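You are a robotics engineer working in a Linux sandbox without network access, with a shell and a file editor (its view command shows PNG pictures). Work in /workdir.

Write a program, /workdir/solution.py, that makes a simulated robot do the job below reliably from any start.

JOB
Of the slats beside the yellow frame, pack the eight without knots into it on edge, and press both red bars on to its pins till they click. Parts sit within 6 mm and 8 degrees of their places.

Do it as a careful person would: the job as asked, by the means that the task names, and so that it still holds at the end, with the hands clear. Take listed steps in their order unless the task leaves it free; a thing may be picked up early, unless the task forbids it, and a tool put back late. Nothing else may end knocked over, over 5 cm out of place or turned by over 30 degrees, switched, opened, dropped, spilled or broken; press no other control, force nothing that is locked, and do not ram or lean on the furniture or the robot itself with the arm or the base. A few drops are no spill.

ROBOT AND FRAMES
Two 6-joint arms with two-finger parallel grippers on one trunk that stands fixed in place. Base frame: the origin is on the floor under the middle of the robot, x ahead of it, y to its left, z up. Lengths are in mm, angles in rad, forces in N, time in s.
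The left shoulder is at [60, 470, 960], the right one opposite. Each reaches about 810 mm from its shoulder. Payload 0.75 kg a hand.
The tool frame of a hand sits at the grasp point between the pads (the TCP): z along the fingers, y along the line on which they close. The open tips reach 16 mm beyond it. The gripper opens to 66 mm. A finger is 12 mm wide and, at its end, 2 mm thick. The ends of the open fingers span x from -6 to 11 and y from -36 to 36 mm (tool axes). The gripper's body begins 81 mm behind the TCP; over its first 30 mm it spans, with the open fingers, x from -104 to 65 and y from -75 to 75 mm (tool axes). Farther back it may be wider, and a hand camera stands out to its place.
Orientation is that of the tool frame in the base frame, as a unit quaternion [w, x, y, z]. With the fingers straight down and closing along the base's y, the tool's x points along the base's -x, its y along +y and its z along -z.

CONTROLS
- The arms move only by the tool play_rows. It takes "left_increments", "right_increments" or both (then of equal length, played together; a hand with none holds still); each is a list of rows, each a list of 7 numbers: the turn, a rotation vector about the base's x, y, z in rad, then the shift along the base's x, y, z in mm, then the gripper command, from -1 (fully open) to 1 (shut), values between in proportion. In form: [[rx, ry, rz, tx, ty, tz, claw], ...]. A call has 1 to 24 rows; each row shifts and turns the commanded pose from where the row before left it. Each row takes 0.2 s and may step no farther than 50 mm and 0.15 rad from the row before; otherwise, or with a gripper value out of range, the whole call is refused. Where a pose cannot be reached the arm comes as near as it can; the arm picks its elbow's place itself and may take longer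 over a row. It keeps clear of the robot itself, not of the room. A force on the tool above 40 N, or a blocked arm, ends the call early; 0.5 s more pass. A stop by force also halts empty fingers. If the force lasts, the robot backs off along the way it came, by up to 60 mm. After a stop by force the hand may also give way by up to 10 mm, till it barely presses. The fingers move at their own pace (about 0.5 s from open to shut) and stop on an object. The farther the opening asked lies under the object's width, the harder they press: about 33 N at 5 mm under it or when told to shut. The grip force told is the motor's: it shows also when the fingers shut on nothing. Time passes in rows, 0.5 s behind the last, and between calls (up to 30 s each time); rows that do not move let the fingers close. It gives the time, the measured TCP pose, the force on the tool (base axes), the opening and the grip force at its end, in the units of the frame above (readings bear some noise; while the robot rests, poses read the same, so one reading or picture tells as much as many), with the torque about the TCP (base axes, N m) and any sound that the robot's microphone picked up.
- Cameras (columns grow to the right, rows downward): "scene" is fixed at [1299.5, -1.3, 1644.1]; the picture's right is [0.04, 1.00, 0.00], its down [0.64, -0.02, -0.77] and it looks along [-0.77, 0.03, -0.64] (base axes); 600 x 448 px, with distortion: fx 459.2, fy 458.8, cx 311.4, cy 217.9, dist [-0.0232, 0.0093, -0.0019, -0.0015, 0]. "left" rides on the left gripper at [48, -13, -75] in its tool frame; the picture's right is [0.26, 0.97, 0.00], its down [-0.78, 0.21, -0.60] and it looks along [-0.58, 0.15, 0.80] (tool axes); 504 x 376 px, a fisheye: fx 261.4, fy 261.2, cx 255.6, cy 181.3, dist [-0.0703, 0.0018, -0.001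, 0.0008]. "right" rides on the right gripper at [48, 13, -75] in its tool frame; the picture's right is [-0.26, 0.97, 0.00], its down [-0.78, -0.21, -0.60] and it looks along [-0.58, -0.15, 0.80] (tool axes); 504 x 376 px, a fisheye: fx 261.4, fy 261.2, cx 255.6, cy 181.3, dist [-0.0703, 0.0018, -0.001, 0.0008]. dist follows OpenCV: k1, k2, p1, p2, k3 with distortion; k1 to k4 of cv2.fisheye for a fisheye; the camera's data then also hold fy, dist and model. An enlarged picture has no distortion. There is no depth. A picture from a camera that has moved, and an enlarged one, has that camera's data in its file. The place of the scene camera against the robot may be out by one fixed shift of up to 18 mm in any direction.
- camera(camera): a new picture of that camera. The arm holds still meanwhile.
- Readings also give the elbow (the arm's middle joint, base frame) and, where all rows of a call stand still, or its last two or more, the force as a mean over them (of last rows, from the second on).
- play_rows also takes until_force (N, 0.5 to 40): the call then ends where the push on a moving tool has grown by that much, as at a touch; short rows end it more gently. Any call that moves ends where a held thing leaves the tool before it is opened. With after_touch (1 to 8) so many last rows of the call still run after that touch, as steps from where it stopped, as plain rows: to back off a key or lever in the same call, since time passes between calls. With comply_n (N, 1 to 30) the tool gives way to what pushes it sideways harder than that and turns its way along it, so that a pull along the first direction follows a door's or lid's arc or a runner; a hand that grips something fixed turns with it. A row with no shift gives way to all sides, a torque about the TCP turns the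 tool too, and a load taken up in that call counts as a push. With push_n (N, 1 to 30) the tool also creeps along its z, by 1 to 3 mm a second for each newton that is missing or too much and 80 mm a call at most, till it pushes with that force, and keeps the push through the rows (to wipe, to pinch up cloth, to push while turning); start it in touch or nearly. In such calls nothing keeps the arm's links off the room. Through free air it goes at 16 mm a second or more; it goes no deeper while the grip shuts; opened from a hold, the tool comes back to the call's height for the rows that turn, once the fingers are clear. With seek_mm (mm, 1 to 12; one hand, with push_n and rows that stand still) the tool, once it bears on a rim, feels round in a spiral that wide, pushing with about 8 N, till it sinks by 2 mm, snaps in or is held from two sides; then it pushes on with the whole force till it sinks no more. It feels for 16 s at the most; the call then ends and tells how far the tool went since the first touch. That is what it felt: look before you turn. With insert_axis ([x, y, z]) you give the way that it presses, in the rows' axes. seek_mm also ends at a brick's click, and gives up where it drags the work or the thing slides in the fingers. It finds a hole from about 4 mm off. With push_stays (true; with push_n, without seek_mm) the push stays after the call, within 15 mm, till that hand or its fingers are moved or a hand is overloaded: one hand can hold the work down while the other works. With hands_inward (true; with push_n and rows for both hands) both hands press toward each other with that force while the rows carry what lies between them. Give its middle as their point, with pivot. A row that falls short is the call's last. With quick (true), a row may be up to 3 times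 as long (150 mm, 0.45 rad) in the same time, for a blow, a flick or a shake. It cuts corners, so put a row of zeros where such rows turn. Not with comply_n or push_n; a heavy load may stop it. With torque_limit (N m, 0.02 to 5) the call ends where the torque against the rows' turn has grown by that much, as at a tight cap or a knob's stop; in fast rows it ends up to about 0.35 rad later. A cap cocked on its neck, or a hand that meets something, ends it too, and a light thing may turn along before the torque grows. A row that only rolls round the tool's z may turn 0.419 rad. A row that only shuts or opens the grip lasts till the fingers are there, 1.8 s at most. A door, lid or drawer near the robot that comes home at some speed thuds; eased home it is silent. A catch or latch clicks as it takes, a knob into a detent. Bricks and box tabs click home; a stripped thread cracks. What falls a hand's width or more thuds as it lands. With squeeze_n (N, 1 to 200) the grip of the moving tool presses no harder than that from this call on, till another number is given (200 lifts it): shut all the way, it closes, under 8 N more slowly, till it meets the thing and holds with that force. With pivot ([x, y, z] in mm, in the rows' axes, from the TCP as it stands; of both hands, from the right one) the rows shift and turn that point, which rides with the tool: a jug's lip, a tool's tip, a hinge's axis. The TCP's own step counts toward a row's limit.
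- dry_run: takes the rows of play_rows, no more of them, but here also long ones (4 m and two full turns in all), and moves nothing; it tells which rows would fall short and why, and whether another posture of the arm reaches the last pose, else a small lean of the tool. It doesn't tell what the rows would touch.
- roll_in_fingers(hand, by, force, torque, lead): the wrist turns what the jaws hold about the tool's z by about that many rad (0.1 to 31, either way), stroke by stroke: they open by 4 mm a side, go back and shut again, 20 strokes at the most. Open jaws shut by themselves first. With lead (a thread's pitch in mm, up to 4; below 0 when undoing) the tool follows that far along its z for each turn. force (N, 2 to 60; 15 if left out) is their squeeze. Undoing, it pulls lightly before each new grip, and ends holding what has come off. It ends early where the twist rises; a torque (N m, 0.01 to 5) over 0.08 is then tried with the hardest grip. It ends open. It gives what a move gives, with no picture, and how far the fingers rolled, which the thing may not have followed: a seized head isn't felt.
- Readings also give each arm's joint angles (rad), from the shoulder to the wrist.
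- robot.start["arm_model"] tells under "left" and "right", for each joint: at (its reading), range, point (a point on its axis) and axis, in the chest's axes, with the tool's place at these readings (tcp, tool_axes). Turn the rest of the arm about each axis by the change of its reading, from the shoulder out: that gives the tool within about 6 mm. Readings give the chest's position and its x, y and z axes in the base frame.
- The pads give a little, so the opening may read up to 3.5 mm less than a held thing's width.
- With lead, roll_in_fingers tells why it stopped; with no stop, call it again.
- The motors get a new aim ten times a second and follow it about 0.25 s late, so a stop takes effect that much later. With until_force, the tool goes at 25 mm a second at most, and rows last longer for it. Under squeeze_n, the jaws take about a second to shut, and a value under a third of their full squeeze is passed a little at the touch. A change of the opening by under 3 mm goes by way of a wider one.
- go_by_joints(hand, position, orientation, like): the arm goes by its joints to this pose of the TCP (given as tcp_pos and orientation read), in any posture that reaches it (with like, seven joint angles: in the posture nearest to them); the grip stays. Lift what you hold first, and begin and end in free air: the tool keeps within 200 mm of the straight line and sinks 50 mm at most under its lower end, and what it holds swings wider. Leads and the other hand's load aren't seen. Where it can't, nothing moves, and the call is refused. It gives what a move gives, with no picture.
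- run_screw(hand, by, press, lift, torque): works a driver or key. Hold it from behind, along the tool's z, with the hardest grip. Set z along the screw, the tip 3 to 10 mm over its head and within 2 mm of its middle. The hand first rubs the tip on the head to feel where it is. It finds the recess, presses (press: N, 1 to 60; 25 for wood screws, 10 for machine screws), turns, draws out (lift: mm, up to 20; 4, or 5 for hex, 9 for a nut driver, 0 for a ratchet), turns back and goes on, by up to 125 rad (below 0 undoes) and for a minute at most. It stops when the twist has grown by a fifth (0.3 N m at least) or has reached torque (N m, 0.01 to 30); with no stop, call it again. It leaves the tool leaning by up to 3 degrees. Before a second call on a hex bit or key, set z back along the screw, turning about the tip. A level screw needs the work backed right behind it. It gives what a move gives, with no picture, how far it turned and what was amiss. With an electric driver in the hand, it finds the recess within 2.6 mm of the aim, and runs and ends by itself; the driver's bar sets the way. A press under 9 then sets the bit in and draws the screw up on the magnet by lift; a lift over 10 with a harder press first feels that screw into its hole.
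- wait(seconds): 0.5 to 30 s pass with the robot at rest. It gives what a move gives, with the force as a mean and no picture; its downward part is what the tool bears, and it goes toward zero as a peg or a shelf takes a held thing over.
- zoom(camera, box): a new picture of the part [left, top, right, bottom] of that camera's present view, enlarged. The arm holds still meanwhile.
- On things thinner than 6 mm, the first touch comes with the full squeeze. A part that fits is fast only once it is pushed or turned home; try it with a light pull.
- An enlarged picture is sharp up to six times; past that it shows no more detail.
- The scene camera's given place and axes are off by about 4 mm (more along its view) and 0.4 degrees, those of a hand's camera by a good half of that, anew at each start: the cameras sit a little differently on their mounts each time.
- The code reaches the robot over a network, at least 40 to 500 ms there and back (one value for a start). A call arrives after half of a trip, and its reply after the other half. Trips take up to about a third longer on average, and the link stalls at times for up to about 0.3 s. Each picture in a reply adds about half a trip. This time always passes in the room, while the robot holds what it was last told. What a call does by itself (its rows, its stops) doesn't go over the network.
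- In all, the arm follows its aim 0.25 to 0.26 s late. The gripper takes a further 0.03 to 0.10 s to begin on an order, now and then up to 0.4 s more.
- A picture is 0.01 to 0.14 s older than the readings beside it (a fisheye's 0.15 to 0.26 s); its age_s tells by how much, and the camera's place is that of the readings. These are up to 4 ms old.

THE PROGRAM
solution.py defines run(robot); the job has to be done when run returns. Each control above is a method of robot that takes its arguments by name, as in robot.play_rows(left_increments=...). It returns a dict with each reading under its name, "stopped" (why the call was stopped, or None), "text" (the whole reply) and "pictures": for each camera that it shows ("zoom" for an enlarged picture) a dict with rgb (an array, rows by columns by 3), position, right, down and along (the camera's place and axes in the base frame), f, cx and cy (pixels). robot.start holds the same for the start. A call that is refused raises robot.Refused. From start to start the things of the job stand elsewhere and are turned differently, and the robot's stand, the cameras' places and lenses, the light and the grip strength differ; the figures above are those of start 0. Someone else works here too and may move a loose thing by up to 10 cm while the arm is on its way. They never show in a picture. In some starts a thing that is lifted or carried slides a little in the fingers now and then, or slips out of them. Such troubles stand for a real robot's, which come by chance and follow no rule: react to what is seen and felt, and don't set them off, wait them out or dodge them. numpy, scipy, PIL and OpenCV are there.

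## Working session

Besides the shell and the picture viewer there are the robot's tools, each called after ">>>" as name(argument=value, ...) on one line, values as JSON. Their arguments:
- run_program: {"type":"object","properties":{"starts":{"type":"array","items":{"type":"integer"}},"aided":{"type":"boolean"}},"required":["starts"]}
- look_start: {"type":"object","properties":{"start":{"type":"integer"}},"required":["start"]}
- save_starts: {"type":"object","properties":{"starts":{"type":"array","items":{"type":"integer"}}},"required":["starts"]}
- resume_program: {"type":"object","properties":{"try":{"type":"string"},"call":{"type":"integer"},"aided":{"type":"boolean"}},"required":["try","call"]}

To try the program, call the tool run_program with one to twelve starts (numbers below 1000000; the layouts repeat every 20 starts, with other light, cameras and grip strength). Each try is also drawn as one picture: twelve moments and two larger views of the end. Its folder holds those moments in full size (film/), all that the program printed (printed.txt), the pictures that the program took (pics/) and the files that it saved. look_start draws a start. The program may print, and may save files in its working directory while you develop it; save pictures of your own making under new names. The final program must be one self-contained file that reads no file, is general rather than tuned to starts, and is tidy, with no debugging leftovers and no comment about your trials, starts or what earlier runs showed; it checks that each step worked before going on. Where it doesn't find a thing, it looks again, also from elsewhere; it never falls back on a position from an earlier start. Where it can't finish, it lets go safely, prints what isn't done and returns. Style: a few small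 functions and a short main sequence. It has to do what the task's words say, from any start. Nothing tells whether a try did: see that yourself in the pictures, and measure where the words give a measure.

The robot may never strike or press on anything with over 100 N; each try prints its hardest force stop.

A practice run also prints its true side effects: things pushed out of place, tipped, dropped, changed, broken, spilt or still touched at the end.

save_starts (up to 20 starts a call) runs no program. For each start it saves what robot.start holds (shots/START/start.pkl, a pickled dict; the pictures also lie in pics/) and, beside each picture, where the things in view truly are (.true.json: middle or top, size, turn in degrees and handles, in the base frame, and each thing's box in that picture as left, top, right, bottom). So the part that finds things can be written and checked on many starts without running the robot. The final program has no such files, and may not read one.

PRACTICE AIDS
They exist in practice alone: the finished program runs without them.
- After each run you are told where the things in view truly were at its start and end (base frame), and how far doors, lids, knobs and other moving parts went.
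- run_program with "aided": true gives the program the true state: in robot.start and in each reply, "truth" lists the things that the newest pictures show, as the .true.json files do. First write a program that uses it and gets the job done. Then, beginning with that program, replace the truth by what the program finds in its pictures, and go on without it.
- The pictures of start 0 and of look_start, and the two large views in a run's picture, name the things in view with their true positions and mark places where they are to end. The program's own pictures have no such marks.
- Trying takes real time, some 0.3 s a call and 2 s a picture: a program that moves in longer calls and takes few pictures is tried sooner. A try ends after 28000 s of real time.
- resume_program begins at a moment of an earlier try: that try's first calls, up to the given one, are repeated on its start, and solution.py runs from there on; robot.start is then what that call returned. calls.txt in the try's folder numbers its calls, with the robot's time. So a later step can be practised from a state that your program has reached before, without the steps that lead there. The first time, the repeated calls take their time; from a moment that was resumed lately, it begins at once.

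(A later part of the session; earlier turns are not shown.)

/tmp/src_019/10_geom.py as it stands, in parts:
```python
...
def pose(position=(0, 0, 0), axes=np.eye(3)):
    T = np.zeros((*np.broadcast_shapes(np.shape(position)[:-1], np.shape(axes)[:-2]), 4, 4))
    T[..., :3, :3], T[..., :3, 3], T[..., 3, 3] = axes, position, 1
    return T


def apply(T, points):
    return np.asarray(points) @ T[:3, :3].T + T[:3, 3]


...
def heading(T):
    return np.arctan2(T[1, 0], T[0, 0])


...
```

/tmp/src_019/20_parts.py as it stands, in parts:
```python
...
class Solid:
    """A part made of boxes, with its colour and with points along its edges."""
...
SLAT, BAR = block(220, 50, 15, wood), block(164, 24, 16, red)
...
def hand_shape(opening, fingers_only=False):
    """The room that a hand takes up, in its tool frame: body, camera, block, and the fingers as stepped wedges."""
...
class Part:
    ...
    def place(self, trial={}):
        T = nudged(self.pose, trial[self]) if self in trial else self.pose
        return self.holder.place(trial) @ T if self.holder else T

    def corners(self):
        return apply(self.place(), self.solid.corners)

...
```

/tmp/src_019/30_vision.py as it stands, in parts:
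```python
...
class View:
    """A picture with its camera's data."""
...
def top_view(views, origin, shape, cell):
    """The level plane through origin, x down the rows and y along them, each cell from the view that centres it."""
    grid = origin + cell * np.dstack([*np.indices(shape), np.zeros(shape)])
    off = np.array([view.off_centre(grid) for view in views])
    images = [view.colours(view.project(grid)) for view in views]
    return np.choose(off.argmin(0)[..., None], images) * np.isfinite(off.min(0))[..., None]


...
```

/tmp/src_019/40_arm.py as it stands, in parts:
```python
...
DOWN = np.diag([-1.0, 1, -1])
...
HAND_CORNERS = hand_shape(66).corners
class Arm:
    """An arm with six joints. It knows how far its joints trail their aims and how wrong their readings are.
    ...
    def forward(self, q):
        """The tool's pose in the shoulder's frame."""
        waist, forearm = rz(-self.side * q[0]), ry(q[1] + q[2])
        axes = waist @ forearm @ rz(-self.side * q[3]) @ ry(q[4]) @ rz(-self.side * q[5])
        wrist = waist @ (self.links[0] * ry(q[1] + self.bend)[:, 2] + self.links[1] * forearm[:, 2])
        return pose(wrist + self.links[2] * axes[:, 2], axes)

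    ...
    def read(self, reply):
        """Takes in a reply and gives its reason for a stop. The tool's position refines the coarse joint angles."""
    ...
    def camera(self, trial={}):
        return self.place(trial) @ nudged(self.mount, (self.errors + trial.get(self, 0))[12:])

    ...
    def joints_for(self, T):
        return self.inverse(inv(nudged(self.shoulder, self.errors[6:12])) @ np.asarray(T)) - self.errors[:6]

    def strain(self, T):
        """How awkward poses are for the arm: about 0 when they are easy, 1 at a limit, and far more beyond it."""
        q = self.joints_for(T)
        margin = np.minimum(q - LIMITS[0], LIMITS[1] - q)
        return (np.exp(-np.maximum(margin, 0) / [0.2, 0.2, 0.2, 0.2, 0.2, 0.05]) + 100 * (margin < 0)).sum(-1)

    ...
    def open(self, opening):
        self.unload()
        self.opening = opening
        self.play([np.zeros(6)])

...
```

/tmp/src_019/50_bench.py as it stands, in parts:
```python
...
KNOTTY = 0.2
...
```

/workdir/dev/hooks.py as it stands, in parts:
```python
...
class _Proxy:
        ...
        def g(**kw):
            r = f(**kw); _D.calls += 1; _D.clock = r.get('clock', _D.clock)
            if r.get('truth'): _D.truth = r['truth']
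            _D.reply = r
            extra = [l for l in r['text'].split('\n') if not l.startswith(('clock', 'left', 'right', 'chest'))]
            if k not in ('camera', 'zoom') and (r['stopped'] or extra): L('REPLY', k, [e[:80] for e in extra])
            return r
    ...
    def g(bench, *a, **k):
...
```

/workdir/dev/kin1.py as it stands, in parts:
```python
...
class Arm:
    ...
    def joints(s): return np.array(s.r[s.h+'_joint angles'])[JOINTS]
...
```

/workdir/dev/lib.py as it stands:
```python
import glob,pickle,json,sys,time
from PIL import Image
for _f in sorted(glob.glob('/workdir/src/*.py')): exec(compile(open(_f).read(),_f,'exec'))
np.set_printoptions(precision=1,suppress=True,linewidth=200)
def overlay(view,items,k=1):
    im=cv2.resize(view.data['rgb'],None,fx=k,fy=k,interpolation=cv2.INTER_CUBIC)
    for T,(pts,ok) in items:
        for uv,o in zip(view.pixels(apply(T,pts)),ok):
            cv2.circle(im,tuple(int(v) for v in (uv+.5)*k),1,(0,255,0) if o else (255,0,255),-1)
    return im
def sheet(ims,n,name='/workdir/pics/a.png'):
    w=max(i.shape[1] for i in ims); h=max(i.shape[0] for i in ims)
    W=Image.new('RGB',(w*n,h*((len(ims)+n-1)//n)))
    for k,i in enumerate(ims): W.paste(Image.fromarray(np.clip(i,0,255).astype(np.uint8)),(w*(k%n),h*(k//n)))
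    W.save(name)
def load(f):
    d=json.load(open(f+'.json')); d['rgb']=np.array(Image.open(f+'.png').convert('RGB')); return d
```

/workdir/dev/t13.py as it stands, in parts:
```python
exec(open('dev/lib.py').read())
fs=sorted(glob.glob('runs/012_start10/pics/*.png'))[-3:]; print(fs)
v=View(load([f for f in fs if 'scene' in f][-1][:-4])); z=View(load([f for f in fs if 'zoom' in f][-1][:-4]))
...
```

```bash
cd /workdir && cat > dev/ev.sh <<'EOF'
#!/bin/bash
# ev.sh RUN_START [from_call [to_call]] : events of a try
grep "TROUBLE\|odd\|DROP\|survey\|search\|next\|lay_down\|draw_frame\|Error\|stopped" runs/$1/log.txt | awk -v a=${2:-0} -v b=${3:-99999} '$1>=a && $1<=b' | sed -E 's/^ *([0-9]+) +[0-9.]+ +/\1 /; s/\.0([],/])/\1/g; s/array//; s/ +/ /g' | awk '/ search /{printf "%s ", "s"$3":"$4; next} {print}' | cut -c1-170
EOF
chmod +x dev/ev.sh; for s in 51 55; do echo "--- $s"; dev/ev.sh 019_start$s; done; echo "--- 57"; dev/ev.sh 019_start57 620
```

```text
--- 51
38 survey [8, 2, 2] [567.8 -10.2 808.7] -0.3
38 next slat [ 606.1 -147. 816. ] 3 0 
52 DROP slat 20 22 [576.9 74.5 950.6] ['hand_over', 'stand']
54 TROUBLE hand_over a part slipped out of the right hand
55 odd cle[577, 88, 820]/79/6
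s76:9 82 odd cle[577, 88, 820]/79/6
82 survey [8, 2, 2] [567.8 -10.2 808.7] -0.4
82 next slat [585.6 91.1 825. ] 79 5 
113 TROUBLE pack the right arm does not reach ('r', ([566.2, 33.3, 944.6]))
114 odd cle[568, 41, 918]/133/49
119 == lay_down 0 right
s-181:12 145 odd cle[559, -183, 825]/0/90
145 survey [8, 2, 2] [567.8 -10.2 808.7] -0.4
145 next slat [ 569. -180.6 833.6] 180 90 
176 DROP slat 3 13 [575.2 77.8 932.3] ['hand_over', 'stand']
178 TROUBLE hand_over a part slipped out of the left hand
179 odd cle[565, 69, 823]/108/1
s69:11 205 odd cle[565, 69, 823]/108/1
205 survey [7, 2, 2] [567.8 -10.2 808.7] -0.4
205 next slat [572.2 71.3 826.5] -72 2 
223 DROP slat 13 17 [578.7 68.6 932.1] ['hand_over', 'stand']
225 TROUBLE hand_over a part slipped out of the left hand
226 odd cle[541, 31, 833]/128/89
s68:8 252 odd cle[541, 31, 833]/128/89
252 survey [8, 2, 2] [567.8 -10.3 808.6] -0.3
252 next slat [552.9 33.3 844.1] -51 88 
287 TROUBLE pack the right arm does not reach ('r', ([569.2, 38.7, 970.3]))
288 odd cle[563, 56, 958]/160/32
293 == lay_down 0 right
297 REPLY play_rows ['stopped in row 7 (right hand): the force on the tool changed by as much as was a']
s-182:12 319 odd cle[558, -184, 825]/0/90
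319 survey [8, 2, 2] [567.8 -10.2 808.6] -0.3
319 next slat [ 568. -182. 832.7] 180 89 
368 TROUBLE pack the right arm does not reach ('r', ([566.8, 44.8, 934.4]))
369 odd cle[566, 57, 917]/147/40
374 == lay_down 0 right
s-181:13 400 odd cle[560, -183, 825]/-1/90
400 survey [8, 2, 2] [567.8 -10.2 808.6] -0.3
400 next slat [ 569. -181. 831.6] 180 90 
450 TROUBLE pack the right arm does not reach ('r', ([567.5, 47.3, 936.3]))
451 odd cle[568, 58, 916]/144/42
456 == lay_down 0 right
--- 55
36 survey [8, 2, 2] [440.8 24.8 808.3] 1.7
36 next slat [485.3 166.9 815.7] -6 0 
70 DROP slat 11 18 [ 479.1 -124.1 949.2] ['hand_over', 'stand']
72 TROUBLE hand_over a part slipped out of the right hand
73 odd cle[488, -118, 822]/-81/0
s-128:11 s-258:14 s2:2 s-388:14 s132:3 s-518:7 s262:5 s-648:0 s392:17 s522:8 s652:2 141 odd cle[488, -118, 822]/-81/0
141 survey [7, 2, 2] [440.7 24.7 808.3] 1.7
141 next slat [ 467.4 -119.9 815.7] 3 0 
209 next slat [508. 252.6 815.8] 4 0 
216 TROUBLE pick a part is not where it was expected
217 odd cle[500, -328, 823]/166/0
s253:6 s123:4 s383:14 s-7:2 s513:8 s-137:6 s643:1 s-267:14 275 odd cle[500, -328, 823]/166/0
275 survey [6, 2, 2] [440.6 24.8 808.1] 1.7
275 next slat [ 489.1 -346.6 826.7] -14 1 
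350 survey [6, 2, 2] [440.5 24.9 807.9] 1.6
350 next slat [462.1 230.5 815.5] 5 0 
442 next slat [ 421.9 -281.1 815.2] -5 0 
456 DROP slat 7 20 [ 425.1 -272.2 912. ] ['hand_over', 'stand']
458 TROUBLE hand_over a part slipped out of the right hand
478 survey [5, 2, 2] [440.4 24.8 807.8] 1.6
478 next slat [ 428.7 -261.1 815.4] -6 0 
491 DROP slat 11 20 [ 451.3 -200.1 924.7] ['hand_over', 'stand']
493 TROUBLE hand_over a part slipped out of the right hand
s-151:6 518 survey [5, 2, 2] [440.3 24.8 807.6] 1.6
518 next slat [ 456.1 -246.6 823.5] 0 21 
521 TROUBLE pick a part is not where it was expected
s-247:11 545 survey [5, 2, 2] [440.2 24.8 807.5] 1.6
545 next slat [ 455.2 -246.6 816.1] 0 1 
557 TROUBLE pick the right hand shut to 0 mm, not 50
s-247:14 s-377:13 s-117:11 592 survey [5, 2, 2] [440.2 24.7 807.4] 1.6
592 next slat [ 448.5 -230.6 822.1] 7 23 
596 TROUBLE pick a part is not where it was expected
s-231:15 s-361:13 s-101:7 631 survey [5, 2, 2] [440.1 24.7 807.4] 1.6
631 next slat [ 448.2 -230.5 822.4] -173 23 
635 TROUBLE pick a part is not where it was expected
s-230:16 s-360:13 s-100:9 670 survey [5, 2, 2] [440.1 24.7 807.3] 1.6
670 next slat [ 447.9 -230.6 822.3] 7 23 
674 TROUBLE pick a part is not where it was expected
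--- 57
680 next slat [380.9 -97.4 810.1] 5 0 
712 DROP slat 10 13 [422.8 149.7 921.1] ['stand']
714 TROUBLE pack a part slipped out of the left hand
s157:8 739 survey [4, 3, 2] [423.6 151.2 801.3] 1.3
739 next slat [422.6 151.1 843.6] 1 89 
748 next slat [398.1 509.7 808.6] -2 0 
834 next slat [ 374.3 -243.9 808.7] 3 0 
848 DROP slat 8 19 [ 379.5 -214.8 906.6] ['hand_over', 'stand']
850 TROUBLE hand_over a part slipped out of the right hand
s-147:11 874 survey [2, 3, 2] [423.6 151.1 801.3] 1.3
874 next slat [ 386.4 -228.3 816.1] 2 22 
877 TROUBLE pick a part is not where it was expected
s-228:14 s-358:13 s-98:8 s-488:4 s32:0 s-618:1 s162:1 s292:3 s422:5 s552:0 s682:0 945 survey [2, 3, 2] [423.6 151.1 801.4] 1.3
945 next slat [ 385.9 -226. 808.5] 2 1 
961 TROUBLE pick the right hand shut to 0 mm, not 50
s-225:8 s-355:11 s-95:7 s-485:5 s35:2 1006 survey [3, 3, 2] [423.6 151. 801.4] 1.3
1006 next slat [434.5 108.8 880.4] 1 4 
1020 TROUBLE pick the left hand shut to 0 mm, not 50
s111:4 1047 survey [3, 3, 2] [423.6 151. 801.5] 1.3
1047 next slat [406.4 114.4 871.5] 1 3 
1051 TROUBLE pick a part is not where it was expected
s114:2 1076 survey [3, 3, 2] [423.6 151. 801.5] 1.3
1076 next slat [405.3 114.2 871.9] 1 3 
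1080 TROUBLE pick a part is not where it was expected
s114:2 1107 survey [3, 3, 2] [423.7 151. 801.5] 1.3
1107 next slat [405. 113.8 872.4] 1 3 
1111 TROUBLE pick a part is not where it was expected
```

```bash
cat /tmp/fakeall.txt | cut -c1-150; grep -o "^[0-9]* \|('drag'[^)]*)[^)]*)" /tmp/f1.txt /tmp/f2.txt | cut -d: -f2 | tr -d '\n' | sed "s/array//g; s/'drag', //g"
```

```text
0 1004 83 strain=-0.39@ho4.tr q2=0.88@ho2.tr hf=11@take0.shut edge=-87@press_on8.m high=-176@ho0.tr hh=23@ho8.m hl=36@ho4.tr meet 175 256 
1 951 153 strain=-0.43@ho0.tr q2=0.85@stand3.tr hf=10@take0.shut edge=-53@pick8.m high=-184@ho0.tr hh=19@ho0.m hl=29@ho0.tr meet 176 208 []
2 937 180 strain=-0.38@ho4.tr q2=0.91@stand3.tr hf=10@pick1.m edge=-25@press_on8.m high=-192@ho1.tr hh=22@ho8.m hl=31@ho4.tr meet 194 214 []
3 1011 109 strain=-0.42@ho1.tr q2=0.87@tuck_in7.tr hf=11@cu4.m edge=-83@press_on8.m high=-173@ho0.tr hh=22@ho0.m hl=23@draw0.s meet 122 227 
4 925 150 strain=-0.33@ho2.tr q2=0.92@ho2.tr hf=6.43@take1.shut edge=-63@press_on8.m high=-204@stand2.tr hh=20@ho1.s hl=31@ho0.tr meet 165 230 []
5 1012 271 strain=-0.47@ho0.tr q2=0.93@ho2.tr hf=9.54@pick1.m edge=-82@press_on8.s high=-161@stand2.tr hh=25@take7.shut hl=37@ho4.tr meet 180 265 
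6 997 284 strain=-0.39@ho4.tr q2=0.88@ho2.tr hf=7.78@pick1.m edge=-87@press_on8.m high=-178@ho0.tr hh=20@ho8.m hl=36@ho8.tr meet 173 274 
7 993 387 strain=-0.38@pick1.m q2=0.93@ho3.tr hf=11@cu3.m edge=-79@press_on8.m high=-165@stand2.tr hh=22@ho8.m hl=37@ho4.tr meet 196 277 
8 959 167 strain=-0.36@ho4.tr q2=0.95@ho6.tr hf=8.91@take0.shut edge=-75@press_on8.m high=-211@stand0.tr hh=22@ho8.m hl=32@ho6.tr meet 185 246 []
9 959 248 strain=-0.41@ho6.tr q2=0.87@stand3.tr hf=6.59@pick0.m edge=-60@press_on8.m high=-164@stand0.tr hh=19@ho0.m hl=34@ho6.tr meet 106 204 []
10 1005 79 strain=-0.58@ho2.tr q2=0.82@ho2.tr hf=11@cu3.m edge=-71@press_on8.m high=-176@ho0.tr hh=15@ho1.m hl=36@ho4.tr meet 163 237 
11 1029 157 strain=-0.74@stand0.tr q2=0.61@stand0.tr hf=5.94@cu0.s edge=-78@press_on8.m high=-221@stand0.tr hh=10@ho3.m hl=23@draw0.shut meet 96 174 
12 988 183 strain=-0.35@ho1.tr q2=0.93@ho1.tr hf=11@cu4.m edge=-73@press_on8.s high=-208@stand0.tr hh=28@ho8.s hl=32@ho4.tr meet 135 232 
13 998 125 strain=-0.5@ho7.s q2=0.82@ho7.s hf=9.96@pick0.m edge=-83@press_on8.m high=-179@ho0.tr hh=16@ho0.m hl=13@draw0.s meet 100 204 
14 994 184 strain=-0.39@ho2.tr q2=0.9@ho2.tr hf=7.88@pick1.m edge=-83@press_on8.m high=-168@ho1.tr hh=22@ho8.m hl=36@ho4.tr meet 184 272 
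15 965 252 strain=-0.5@ho7.s q2=0.76@stand3.tr hf=11@cu3.m edge=-74@press_on8.m high=-179@ho1.tr hh=20@ho3.s hl=34@ho4.tr meet 65 177 []
16 984 322 strain=-0.44@ho3.tr q2=0.82@park0.tr hf=11@cu4.m edge=-82@press_on8.m high=-184@ho0.tr hh=14@ho5.s hl=36@ho8.tr meet 146 221 
17 972 339 strain=-0.31@ho0.tr q2=0.96@ho8.s hf=11@cu4.m edge=-27@pick8.m high=-207@stand0.tr hh=27@take5.shut hl=32@ho4.tr meet 190 275 
18 961 202 strain=-0.51@ho0.tr q2=0.76@pick1.tr hf=11@cu4.m edge=-70@press_on8.m high=-179@stand2.tr hh=20@take3.shut hl=32@ho5.tr meet 184 252 []
19 993 208 strain=-0.39@ho3.tr q2=0.91@ho4.tr hf=11@cu4.m edge=-70@press_on8.m high=-175@ho0.tr hh=25@take7.shut hl=37@ho4.tr meet 186 273 
0 (0, ([-20.,  80.]), 11)1 2 3 (0, ([-20., 100.]), 6)4 5 (0, ([-40., 100.]), 6)6 (0, ([-60., 100.]), 11)7 (0, ([-40.,  80.]), 6)8 9 10 (0, ([-60.,  80.]), 11)11 (0, ([-20., -80.]), -11)12 (0, ([ -60., -100.]), 0)13 (0, ([ -60., -100.]), -6)14 (0, ([-60., 100.]), 6)15 16 (0, ([-60., -80.]), -6)17 (0, ([-80., 120.]), 6)18 19 (0, ([-20.,  80.]), 11)
```

```bash
cd /workdir && awk '$1>=519 && $1<=597' runs/019_start55/log.txt | grep "look\|move\|settle\|shut" | cut -c1-190; echo; awk '$1>=875 && $1<=962' runs/019_start57/log.txt | grep "look\|move\|settle\|shut" | cut -c1-190; python - <<'EOF'
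import re,subprocess
from PIL import Image
def looks(r,a,b): return [f"runs/{r}/{m.group(2)}.jpg" for l in open(f'runs/{r}/log.txt') if (m:=re.match(r' *(\d+) +[\d.]+ (look\d+)',l)) and a<=int(m.group(1))<=b]
fs=looks('019_start55',546,556); fs=[fs[0],fs[-1]]; g=looks('019_start57',946,960); fs+=[g[0],g[-1]]
ims=[Image.open(f) for f in fs]; w=max(i.width for i in ims); h=max(i.height for i in ims)
W=Image.new('RGB',(2*w,2*h))
for k,i in enumerate(ims): W.paste(i,(k%2*w,k//2*h))
W.resize((W.width*3//4,W.height*3//4)).save('/tmp/a.png')
EOF
```

```text
 521 1687.8 look052 pick r 87/116 128/154 ends 9/49 cam [-0.9  0.2 -0.2 -3.4 -2.   7.2] slat[0. 0. 0. 0. 0. 0.]
 549 1790.6 look053 pick r 74/78 102/115 ends 39/43 cam [ 1.5 -0.  -0.1 -1.4 -5.9  0.5] slat[ 1.6 -0.1  0.1 -0.9 -0.7 -1.2]
 550 1794.3   move r [ 0.   0.4  0.1 -0.5  1.1 -0.4] F [-3.2 -0.3  2.6] w 59.1
 552 1794.3 look054 pick r 57/59 93/113 ends 37/42 cam [-0.3  0.   0.  -0.2  0.9  0.4] slat[-0.3  0.   0.  -0.1 -0.1 -0.2]
 553 1797.5   settle r 1 [-0.2  0.1 -0.  -0.1  0.4  0.1]
 554 1799.5   move r [ 0.5 -0.5  0.2  1.8  1.7  9.9] F [ 0.9  0.5 13.4] w 58.9
 556 1799.5 look055 pick r 55/57 97/101 ends 35/38 cam [-0.3  0.1  0.  -0.   0.4  0.6] slat[-0.2  0.  -0.  -0.  -0.1 -0.2]
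 557 1802.5   shut r 0.0 21.0 [ 0.5 -0.4 -0.8  3.6 -3.7  2.1]
 557 1802.5 TROUBLE pick the right hand shut to 0 mm, not 50
 596 1973.4 look056 pick r 43/64 121/149 ends 13/51 cam [-5.6 -0.2 -0.4 -6.  11.8  7.1] slat[0. 0. 0. 0. 0. 0.]

 877 2760.3 look081 pick r 44/63 11/113 ends 6/39 cam [ 0.1 10.   3.1 29.   2.4  6.1] slat[0. 0. 0. 0. 0. 0.]
 949 3117.9 look082 pick r 160/163 155/164 ends 51/63 cam [  4.2   0.1  -0.1  -2.2 -13.7  -2.8] slat[-4.3  0.1  0.1 -0.   0.3 -0.9]
 950 3121.1   move r [ 0.3 -0.1  0.1  0.8  0.3  0.5] F [-0.2 -5.1  1.8] w 58.8
 952 3121.1 look083 pick r 89/96 154/161 ends 47/60 cam [ 0.5 -0.1 -0.1 -0.7 -0.8  0.2] slat[-0.4  0.1  0.  -0.1  0.2 -0.5]
 957 3126.6   settle r 5 [ 0.7 -0.1  0.2 -0.4  2.2  7.8]
 958 3128.9   move r [ 2.7 -0.5  0.9 -0.4  9.2 31.1] F [-1.   1.   3.4] w 58.8
 960 3128.9 look084 pick r 77/81 152/162 ends 44/58 cam [ 0.2 -0.1 -0.1 -0.2 -0.6  0.3] slat[-0.2  0.1  0.  -0.2  0.1 -0.4]
 961 3131.1   shut r 0.0 25.7 [-0.4  0.2  0.  -0.3 -1.  -0.7]
 961 3131.1 TROUBLE pick the right hand shut to 0 mm, not 50
```

View /tmp/a.png

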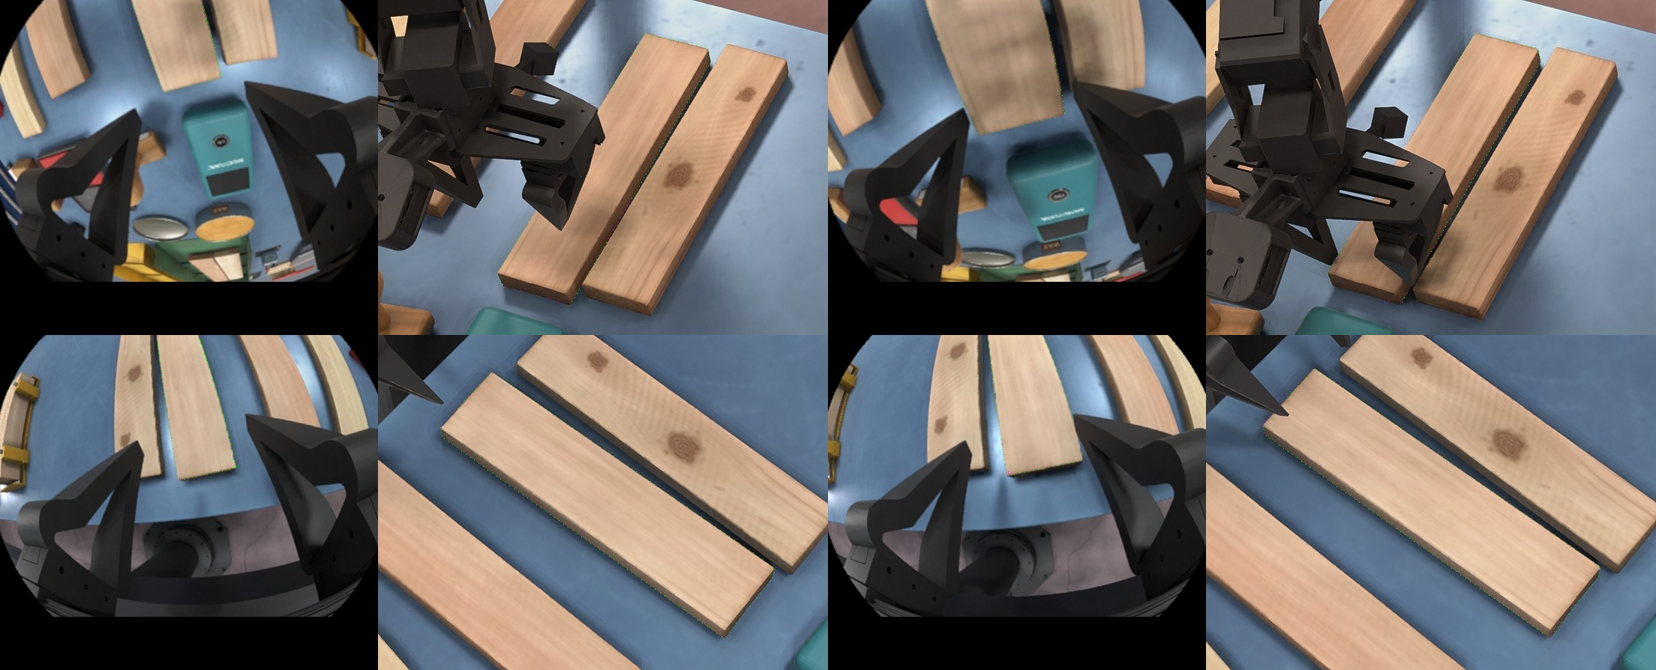

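```bash
cd /workdir && awk '$1>=946 && $1<=958 {printf "%s goal", $1; for(i=11;i<=16;i++) printf " %.2f",$i; printf " got"; for(i=17;i<=22;i++) printf " %.2f",$i; print ""}' runs/019_start57/joints.txt | sed -n '2,3p;8,9p'; sed -n '958p' runs/019_start57/calls.txt | cut -c1-200; ls runs/019_start57/pics | sed -n '1,8p'; ls runs/019_start57/pics | wc -l; python - <<'EOF'
import numpy as np,glob
Q=np.vstack([np.loadtxt(f) for f in glob.glob('runs/01[239]_*/joints.txt')])
goal,got=Q[:,10:16],Q[:,16:22]; e=np.abs(goal-got).max(1)
print(len(Q),'range',goal.min(0),goal.max(0)); 
for r in Q[e>0.05][:14]: print(int(r[0]),int(r[1]),r[10:16].round(2),(r[16:22]-r[10:16]).round(2))
EOF
```

```text
950 goal 1.20 0.13 2.48 -1.37 0.78 -0.88 got 1.20 0.12 2.48 -1.37 0.77 -0.87
953 goal 1.20 0.19 2.48 -1.43 0.77 -0.79 got 1.20 0.16 2.48 -1.41 0.76 -0.82
958 goal 1.20 0.26 2.49 -1.52 0.76 -0.68 got 1.20 0.14 2.48 -1.44 0.75 -0.79
958 3128.9 s play_rows
000_left.json
000_left.png
000_right.json
000_right.png
000_scene.json
000_scene.png
008_scene.json
008_scene.png
870
5827 range [-0.7713 -0.4802  0.4821 -2.2305  0.4431 -2.9556] [1.372  1.0331 2.5054 1.9639 1.927  2.9048]
75 1 [ 0.6   0.42  1.7  -0.09  0.94 -2.31] [ 0.04 -0.    0.    0.   -0.01 -0.07]
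76 1 [ 0.58  0.42  1.71 -0.09  0.94 -2.29] [ 0.04 -0.    0.    0.    0.01 -0.06]
80 1 [ 0.58  0.44  1.69 -0.3   0.81 -2.22] [ 0.05 -0.    0.    0.    0.   -0.05]
81 1 [ 0.57  0.44  1.69 -0.29  0.81 -2.27] [ 0.06 -0.    0.    0.    0.    0.  ]
83 1 [ 0.54  0.39  1.76 -0.    1.01 -2.49] [ 0.05 -0.    0.   -0.   -0.   -0.06]
84 1 [ 0.53  0.38  1.76 -0.    1.01 -2.48] [ 0.04 -0.    0.   -0.    0.   -0.06]
80 1 [ 0.52  0.31  1.87 -0.02  0.86 -2.45] [ 0.05 -0.    0.    0.    0.   -0.06]
81 1 [ 0.51  0.31  1.87 -0.02  0.86 -2.43] [ 0.05 -0.    0.   -0.    0.   -0.05]
78 1 [ 0.52  0.35  1.81  0.01  0.99 -2.48] [ 0.05 -0.    0.    0.01 -0.   -0.05]
79 1 [ 0.51  0.35  1.82  0.02  0.99 -2.45] [ 0.05 -0.    0.    0.    0.   -0.07]
80 1 [ 0.55  0.35  1.82  0.02  0.99 -2.44] [-0.   -0.    0.   -0.    0.   -0.06]
78 1 [ 0.51  0.35  1.83 -0.03  0.93 -2.55] [ 0.04 -0.    0.    0.01 -0.   -0.07]
79 1 [ 0.5   0.35  1.83 -0.02  0.93 -2.52] [ 0.05 -0.    0.   -0.    0.   -0.07]
161 1 [ 0.72  0.29  1.91 -0.08  0.87 -2.3 ] [ 0.03 -0.    0.   -0.   -0.   -0.06]
```

```bash
cd /workdir && python - <<'EOF'
exec(open('dev/lib.py').read())
class R: start=pickle.load(open('shots/17/start.pkl','rb'))
arms={1:Arm(R,'left'),-1:Arm(R,'right')}
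Q=np.loadtxt('runs/019_start57/joints.txt'); a=arms[-1]
for r in Q[(Q[:,0]==950)|(Q[:,0]==953)|(Q[:,0]==958)]:
    for nm,q in ('goal',r[10:16]),('got',r[16:22]):
        T=a.shoulder@a.forward(q); c=apply(T,hand_shape(59).corners[:32]); k=np.argsort(np.hypot(np.maximum(c[:,0]-165,0),np.maximum(c[:,2]-833,0)))[0]
        print(int(r[0]),nm,T[:3,3],'z',(T[:3,2]*100).round(),'corner',c[k],'wrist',T[:3,3]-a.links[2]*T[:3,2])
Q=np.vstack([np.loadtxt(f) for f in glob.glob('runs/01[1239]_*/joints.txt')]); out=[]
for r in Q:
    a=arms[int(r[1])]; T=a.shoulder@a.forward(r[10:16]); c=apply(T,hand_shape(59).corners[:32]); d=np.hypot(np.maximum(c[:,0]-165,0),np.maximum(c[:,2]-833,0)).min()
    out.append((d,r[12]*100,np.abs(r[10:16]-r[16:22])[:3].max()*1000))
out=np.array(out); print(out[np.argsort(out[:,0])[:22]].round().astype(int).tolist()); print(np.percentile(out[:,1],[90,99,99.5,99.8]))
EOF
```

```text
950 goal [ 296.5 -241.1  855.2] z [ 73.  -2. -69.] corner [ 152.9 -226.9  845.4] wrist [ 151.2 -236.7  992.2]
950 got [ 297.3 -240.7  855.7] z [ 73.  -2. -68.] corner [ 153.7 -226.6  845.8] wrist [ 151.8 -237.3  992.5]
953 goal [ 297.2 -241.4  839.1] z [ 73.  -2. -69.] corner [ 153.6 -227.7  829.2] wrist [ 151.9 -236.5  976.1]
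953 got [ 297.  -238.9  847.3] z [ 73.  -1. -68.] corner [ 153.4 -225.6  837.3] wrist [ 151.5 -236.4  984. ]
958 goal [ 297.4 -241.9  821.3] z [ 73.  -2. -68.] corner [ 153.8 -228.5  811.3] wrist [ 151.9 -237.6  958.1]
958 got [ 296.5 -233.5  852.1] z [ 73.   2. -68.] corner [ 152.8 -221.6  841.7] wrist [ 150.1 -237.3  987.9]
[[0, 249, 117], [0, 248, 115], [0, 248, 30], [0, 248, 52], [0, 248, 73], [0, 248, 94], [12, 248, 3], [36, 226, 3], [45, 226, 3], [45, 226, 2], [45, 226, 2], [46, 226, 2], [46, 225, 2], [46, 170, 8], [49, 250, 11], [52, 171, 5], [53, 170, 2], [53, 170, 7], [53, 170, 2], [54, 170, 6], [55, 247, 4], [55, 224, 1]]
[193.7 229.9 242.7 248.1]
```

```bash
cd /workdir && cat > dev/replay.py <<'EOF'
# rebuilds the surveys of a dev run offline: surveys(run) yields (call, bench, zooms, searches, odd)
exec(open('dev/lib.py').read())
import re,os,multiprocessing as mp
def restore(f):
    root,seen,scene=pickle.load(open(f,'rb')); objs={k:object.__new__(globals()[c]) for k,(c,_) in seen.items()}
    def dec(e): return objs[e[1]] if e[0]=='ref' else globals()[e[1]] if e[0]=='solid' else Solid(e[1],wood) if e[0]=='pack' else [dec(v) for v in e[1]] if e[0]=='list' else e[1]
    for k,(_,d) in seen.items(): vars(objs[k]).update({n:dec(v) for n,v in d.items()})
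    b=dec(root); b.scene=View(scene); return b
def survey_calls(r): return [int(l.split()[0]) for l in open(f'runs/{r}/log.txt') if ' survey [' in l and os.path.exists(f'runs/{r}/state_{l.split()[0]}.pkl')]
def rebuild(r,c):
    d=f'runs/{r}'; log=open(d+'/log.txt').read().splitlines(); pics=sorted((int(os.path.basename(f).split('_')[0]),f[:-4]) for f in glob.glob(d+'/pics/*.png'))
    b=restore(f'{d}/state_{c}.pkl'); states=sorted(int(f.split('_')[-1][:-4]) for f in glob.glob(d+'/state_*.pkl')); prev=[s for s in states if s<c]
    old=restore(f'{d}/state_{prev[-1]}.pkl') if prev else None
    b.loose,b.current=(old.loose,old.current) if old else ([],None)
    c0=max(n for n,f in pics if f.endswith('scene') and n<c); seq=[(n,f) for n,f in pics if c0<n<c][1:]
    if not prev: seq=seq[-6:]
    zs=[View(load(f)) for _,f in seq[:6]]; J=np.loadtxt(d+'/joints.txt'); S=[]
    ys=[float(l.split()[3]) for l in log if ' search ' in l and c0<int(l.split()[0])<c]
    for y,(_,z),(n,h) in zip(ys,seq[6::2],seq[7::2]):
        a=[a for a in b.arms if h.endswith(a.hand)][0]; a.q=J[(J[:,0]<n)&(J[:,1]==a.side)][-1,16:22]; v=View(load(h)); v.pose=a.camera(); S.append((y,[View(load(z)),v],a.place()))
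    odd=[l.split('odd')[1] for l in log if l.split()[0]==str(c) and ' odd ' in l]
    return b,zs,S,odd
def brief(p): return f"{'s' if p.solid is SLAT else 'b'}{p.pose[:3,3].round().astype(int).tolist()}/{(np.degrees(heading(p.pose))+90)%180-90:.0f}/{np.degrees(np.arccos(min(1,abs(p.pose[2,2])))):.0f}".replace(' ','')
def pool(f,items):
    cv2.setNumThreads(1)
    with mp.get_context('fork').Pool(2) as p:
        for r in p.imap(f,items): print(r,flush=True)
EOF
cat > dev/t20.py <<'EOF'
exec(open('dev/replay.py').read())
ims=[]
for r,c in ('019_start57',739),('019_start57',874),('019_start55',518):
    b,zs,S,odd=rebuild(r,c); b2=restore(f'runs/{r}/state_{c}.pkl'); o=b.frame.pose[:3,3]*[1,0,1]+[-200,-700,15]
    im=top_view(zs,o,(190,700),2).astype(np.uint8).copy(); print(r,c,[(brief(p),round(float(p.knots),2)) for p in b2.loose if p.solid is SLAT])
    for p in b2.loose:
        q=apply(p.pose,np.array([[1,1,0],[1,-1,0],[-1,-1,0],[-1,1,0]])*p.solid.size/2); cv2.polylines(im,[((q-o)[:,1::-1]/2).astype(np.int32)],True,(255,0,0) if p.knots>KNOTTY else (0,255,0),1)
    ims.append(cv2.resize(im,None,fx=1.7,fy=1.7))
sheet(ims,1,'/tmp/a.png')
EOF
python dev/t20.py
```

```text
Traceback (most recent call last):
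  File "/workdir/dev/t20.py", line 4, in <module>
    b,zs,S,odd=rebuild(r,c); b2=restore(f'runs/{r}/state_{c}.pkl'); o=b.frame.pose[:3,3]*[1,0,1]+[-200,-700,15]
               ~~~~~~~^^^^^
  File "<string>", line 20, in rebuild
IndexError: list index out of range
```

View /tmp/a.png

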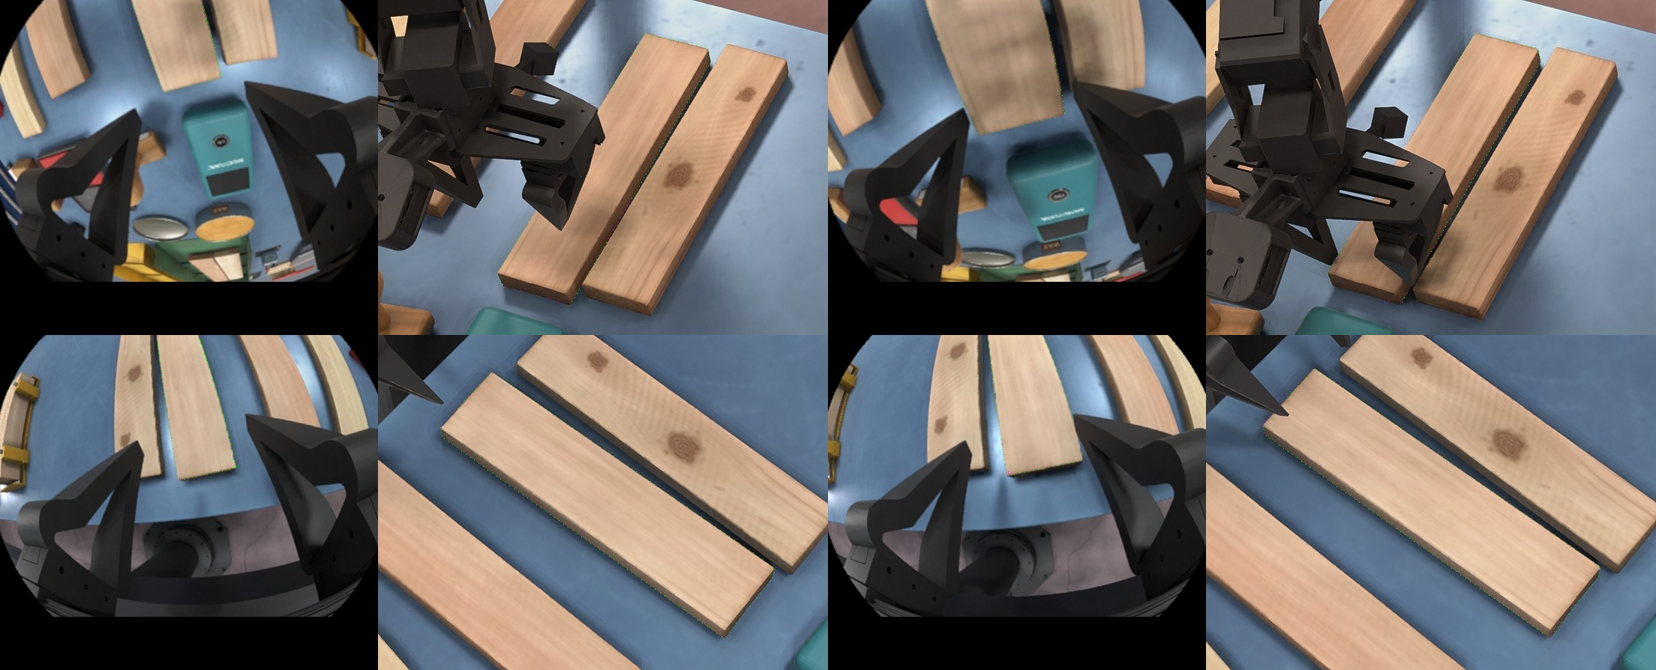

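```bash
cd /workdir && ls runs/019_start57/pics | grep png | awk -F_ '$1>=700 && $1<=745' | sed 's/.png//' | tr '\n' ' '; awk '$1>=714 && $1<=739' runs/019_start57/calls.txt | awk '{printf "%s:%s ",$1,$4}'
```

```text
700_zoom 710_left 711_zoom 715_left 716_zoom 725_left 726_zoom 730_right 731_zoom 733_right 734_zoom 737_right 738_zoom 744_left 745_right 714:play_rows 715:camera 716:play_rows 717:play_rows 718:play_rows 719:play_rows 720:go_by_joints 721:play_rows 722:play_rows 723:go_by_joints 724:play_rows 725:play_rows 726:play_rows 727:camera 728:zoom 729:zoom 730:zoom 731:zoom 732:zoom 733:zoom 734:zoom 735:play_rows 736:zoom 737:camera 738:play_rows 739:camera 
```

```bash
cd /workdir && python - <<'EOF'
s=open('dev/replay.py').read()
s=s.replace("    b=restore(f'{d}/state_{c}.pkl');","    pics=list(zip([int(l.split()[0]) for l in open(d+'/calls.txt') if l.split()[-1] in ('camera','zoom')],[f for n,f in pics if n],strict=True))\n    b=restore(f'{d}/state_{c}.pkl');")
open('dev/replay.py','w').write(s)
EOF
python dev/t20.py
```

```text
019_start57 739 [('s[423,151,844]/1/89', 0.0), ('s[375,-410,809]/-9/0', 0.05), ('s[398,510,809]/-2/0', 0.06), ('s[374,-244,809]/3/0', 0.04), ('s[393,-170,809]/0/0', 0.4), ('s[397,356,809]/-1/0', 0.37), ('s[366,-322,809]/-0/0', 0.56)]
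019_start57 874 [('s[366,-322,809]/-0/0', 0.48), ('s[393,-170,809]/0/0', 0.4), ('s[386,-228,816]/2/22', 0.05), ('s[375,-410,809]/-9/0', 0.05), ('s[397,356,809]/-1/0', 0.36)]
019_start55 518 [('s[456,-247,823]/-0/21', 0.06), ('s[445,-193,815]/1/0', 0.44), ('s[469,502,815]/3/0', 0.06), ('s[445,-449,815]/-6/0', 0.06), ('s[418,-362,815]/-1/0', 0.02), ('s[483,417,815]/-4/0', 0.05), ('s[450,331,815]/-0/0', 0.36)]
```

View /tmp/a.png

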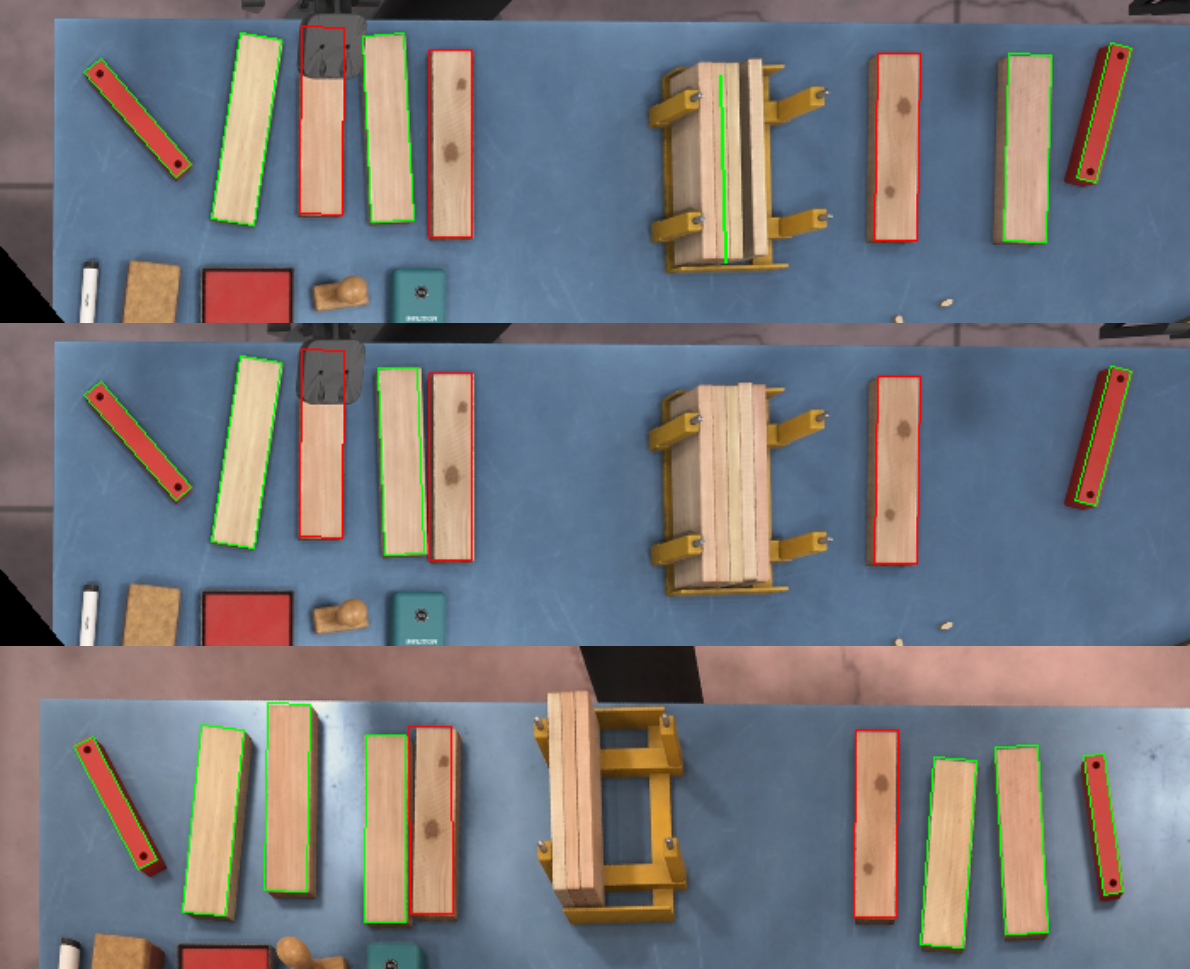

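```bash
cd /workdir && python - <<'EOF'
exec(open('dev/lib.py').read())
for s in range(20):
    st=pickle.load(open(f'shots/{s}/start.pkl','rb')); e=np.array(st['pictures']['scene']['position'])
    tr=json.load(open(glob.glob(f'shots/{s}/pics/*scene.true.json')[0])); tr=tr if isinstance(tr,list) else tr['things']
    row=np.median([t['centre'][0] for t in tr if 'slat' in t['name']]); o=[]
    class R: start=st
    a=Arm(R,'left')
    for x,z in (330,230),(270,230),(230,230),(230,280):
        T=pose([x,400,800+z],DOWN); c=apply(T,HAND_CORNERS); sh=e+(c-e)*((e[2]-815)/(e[2]-c[:,2]))[:,None]; o.append(int(row-140-sh[:,0].max()))
    print(s,e.round(),row,o,round(float(a.strain(T)),2),a.joints_for(pose([230,400,1030],DOWN)).round(2) if s==0 else '')
EOF
```

```text
0 [1300.   -1. 1644.] 503.5 [330, 409, 462, 582] 0.11 [ 0.4 -0.6  2.2 -0.   1.5  0.4]
1 [1328. -329. 1898.] 420.0 [165, 239, 288, 368] 0.11 
2 [ 719. -635. 1711.] 403.5 [-17, 74, 136, 191] 0.11 
3 [1417. -116. 1546.] 510.0 [436, 519, 574, 742] 0.11 
4 [1060. -154. 1747.] 354.0 [73, 149, 200, 277] 0.11 
5 [1013.  796. 1581.] 504.0 [264, 345, 399, 500] 0.11 
6 [ 797.  838. 1698.] 506.0 [131, 224, 286, 348] 0.11 
7 [ 783.  758. 1755.] 503.0 [103, 193, 252, 311] 0.11 
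8 [ 874. -635. 1591.] 403.0 [111, 191, 245, 326] 0.11 
9 [1151.  141. 1750.] 461.0 [204, 280, 331, 415] 0.11 
10 [1384.  -20. 1577.] 554.0 [446, 528, 582, 733] 0.11 
11 [1040.  709. 1533.] 553.0 [345, 428, 484, 602] 0.11 
12 [1275. -697. 1894.] 403.0 [138, 211, 260, 337] 0.11 
13 [ 855. -834. 1520.] 503.0 [229, 313, 369, 463] 0.11 
14 [ 817. -586. 1807.] 514.0 [116, 204, 262, 318] 0.11 
15 [ 896.  475. 1830.] 462.5 [94, 181, 239, 299] 0.11 
16 [1126. -659. 1601.] 502.5 [293, 373, 427, 537] 0.11 
17 [1051. -517. 1658.] 398.5 [142, 220, 273, 362] 0.11 
18 [1240. -443. 1527.] 450.0 [323, 406, 462, 612] 0.11 
19 [1320. -521. 1946.] 495.0 [228, 300, 349, 423] 0.11 
```

```bash
cd /workdir && python - <<'EOF'
import json,glob,numpy as np
E=[]
for f in sorted(glob.glob('runs/01[49]_*/pics/000_scene.json')):
    d=json.load(open(f)); E.append(d['position']); print(f.split('/')[1][9:],np.round(d['position']).astype(int).tolist(),end='; ')
Q=np.loadtxt('runs/019_start57/joints.txt')
exec(open('dev/lib.py').read())
class R: start=pickle.load(open('shots/17/start.pkl','rb'))
a=Arm(R,'right'); r=Q[(Q[:,0]<728)&(Q[:,1]==-1)][-1]; print('\n',(a.shoulder@a.forward(r[16:22])).round(2))
EOF
```

```text
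21 [1044, -282, 1684]; 23 [1228, -782, 1946]; 24 [1045, -212, 1742]; 25 [686, -820, 1628]; 28 [1261, -140, 1526]; 33 [665, -675, 1781]; 34 [950, -487, 1807]; 36 [868, 542, 1737]; 37 [997, -479, 1733]; 39 [958, -654, 2096]; 51 [1152, 129, 1837]; 53 [914, -773, 1556]; 54 [1168, 636, 1639]; 55 [1072, 264, 1796]; 56 [856, -569, 1895]; 57 [704, -576, 1841]; 58 [1238, 531, 1558]; 59 [1062, -231, 1815]; 
 [[  -1.    -0.    -0.   341.5]
 [  -0.     1.    -0.  -413.7]
 [   0.    -0.    -1.  1034.6]
 [   0.     0.     0.     1. ]]
```

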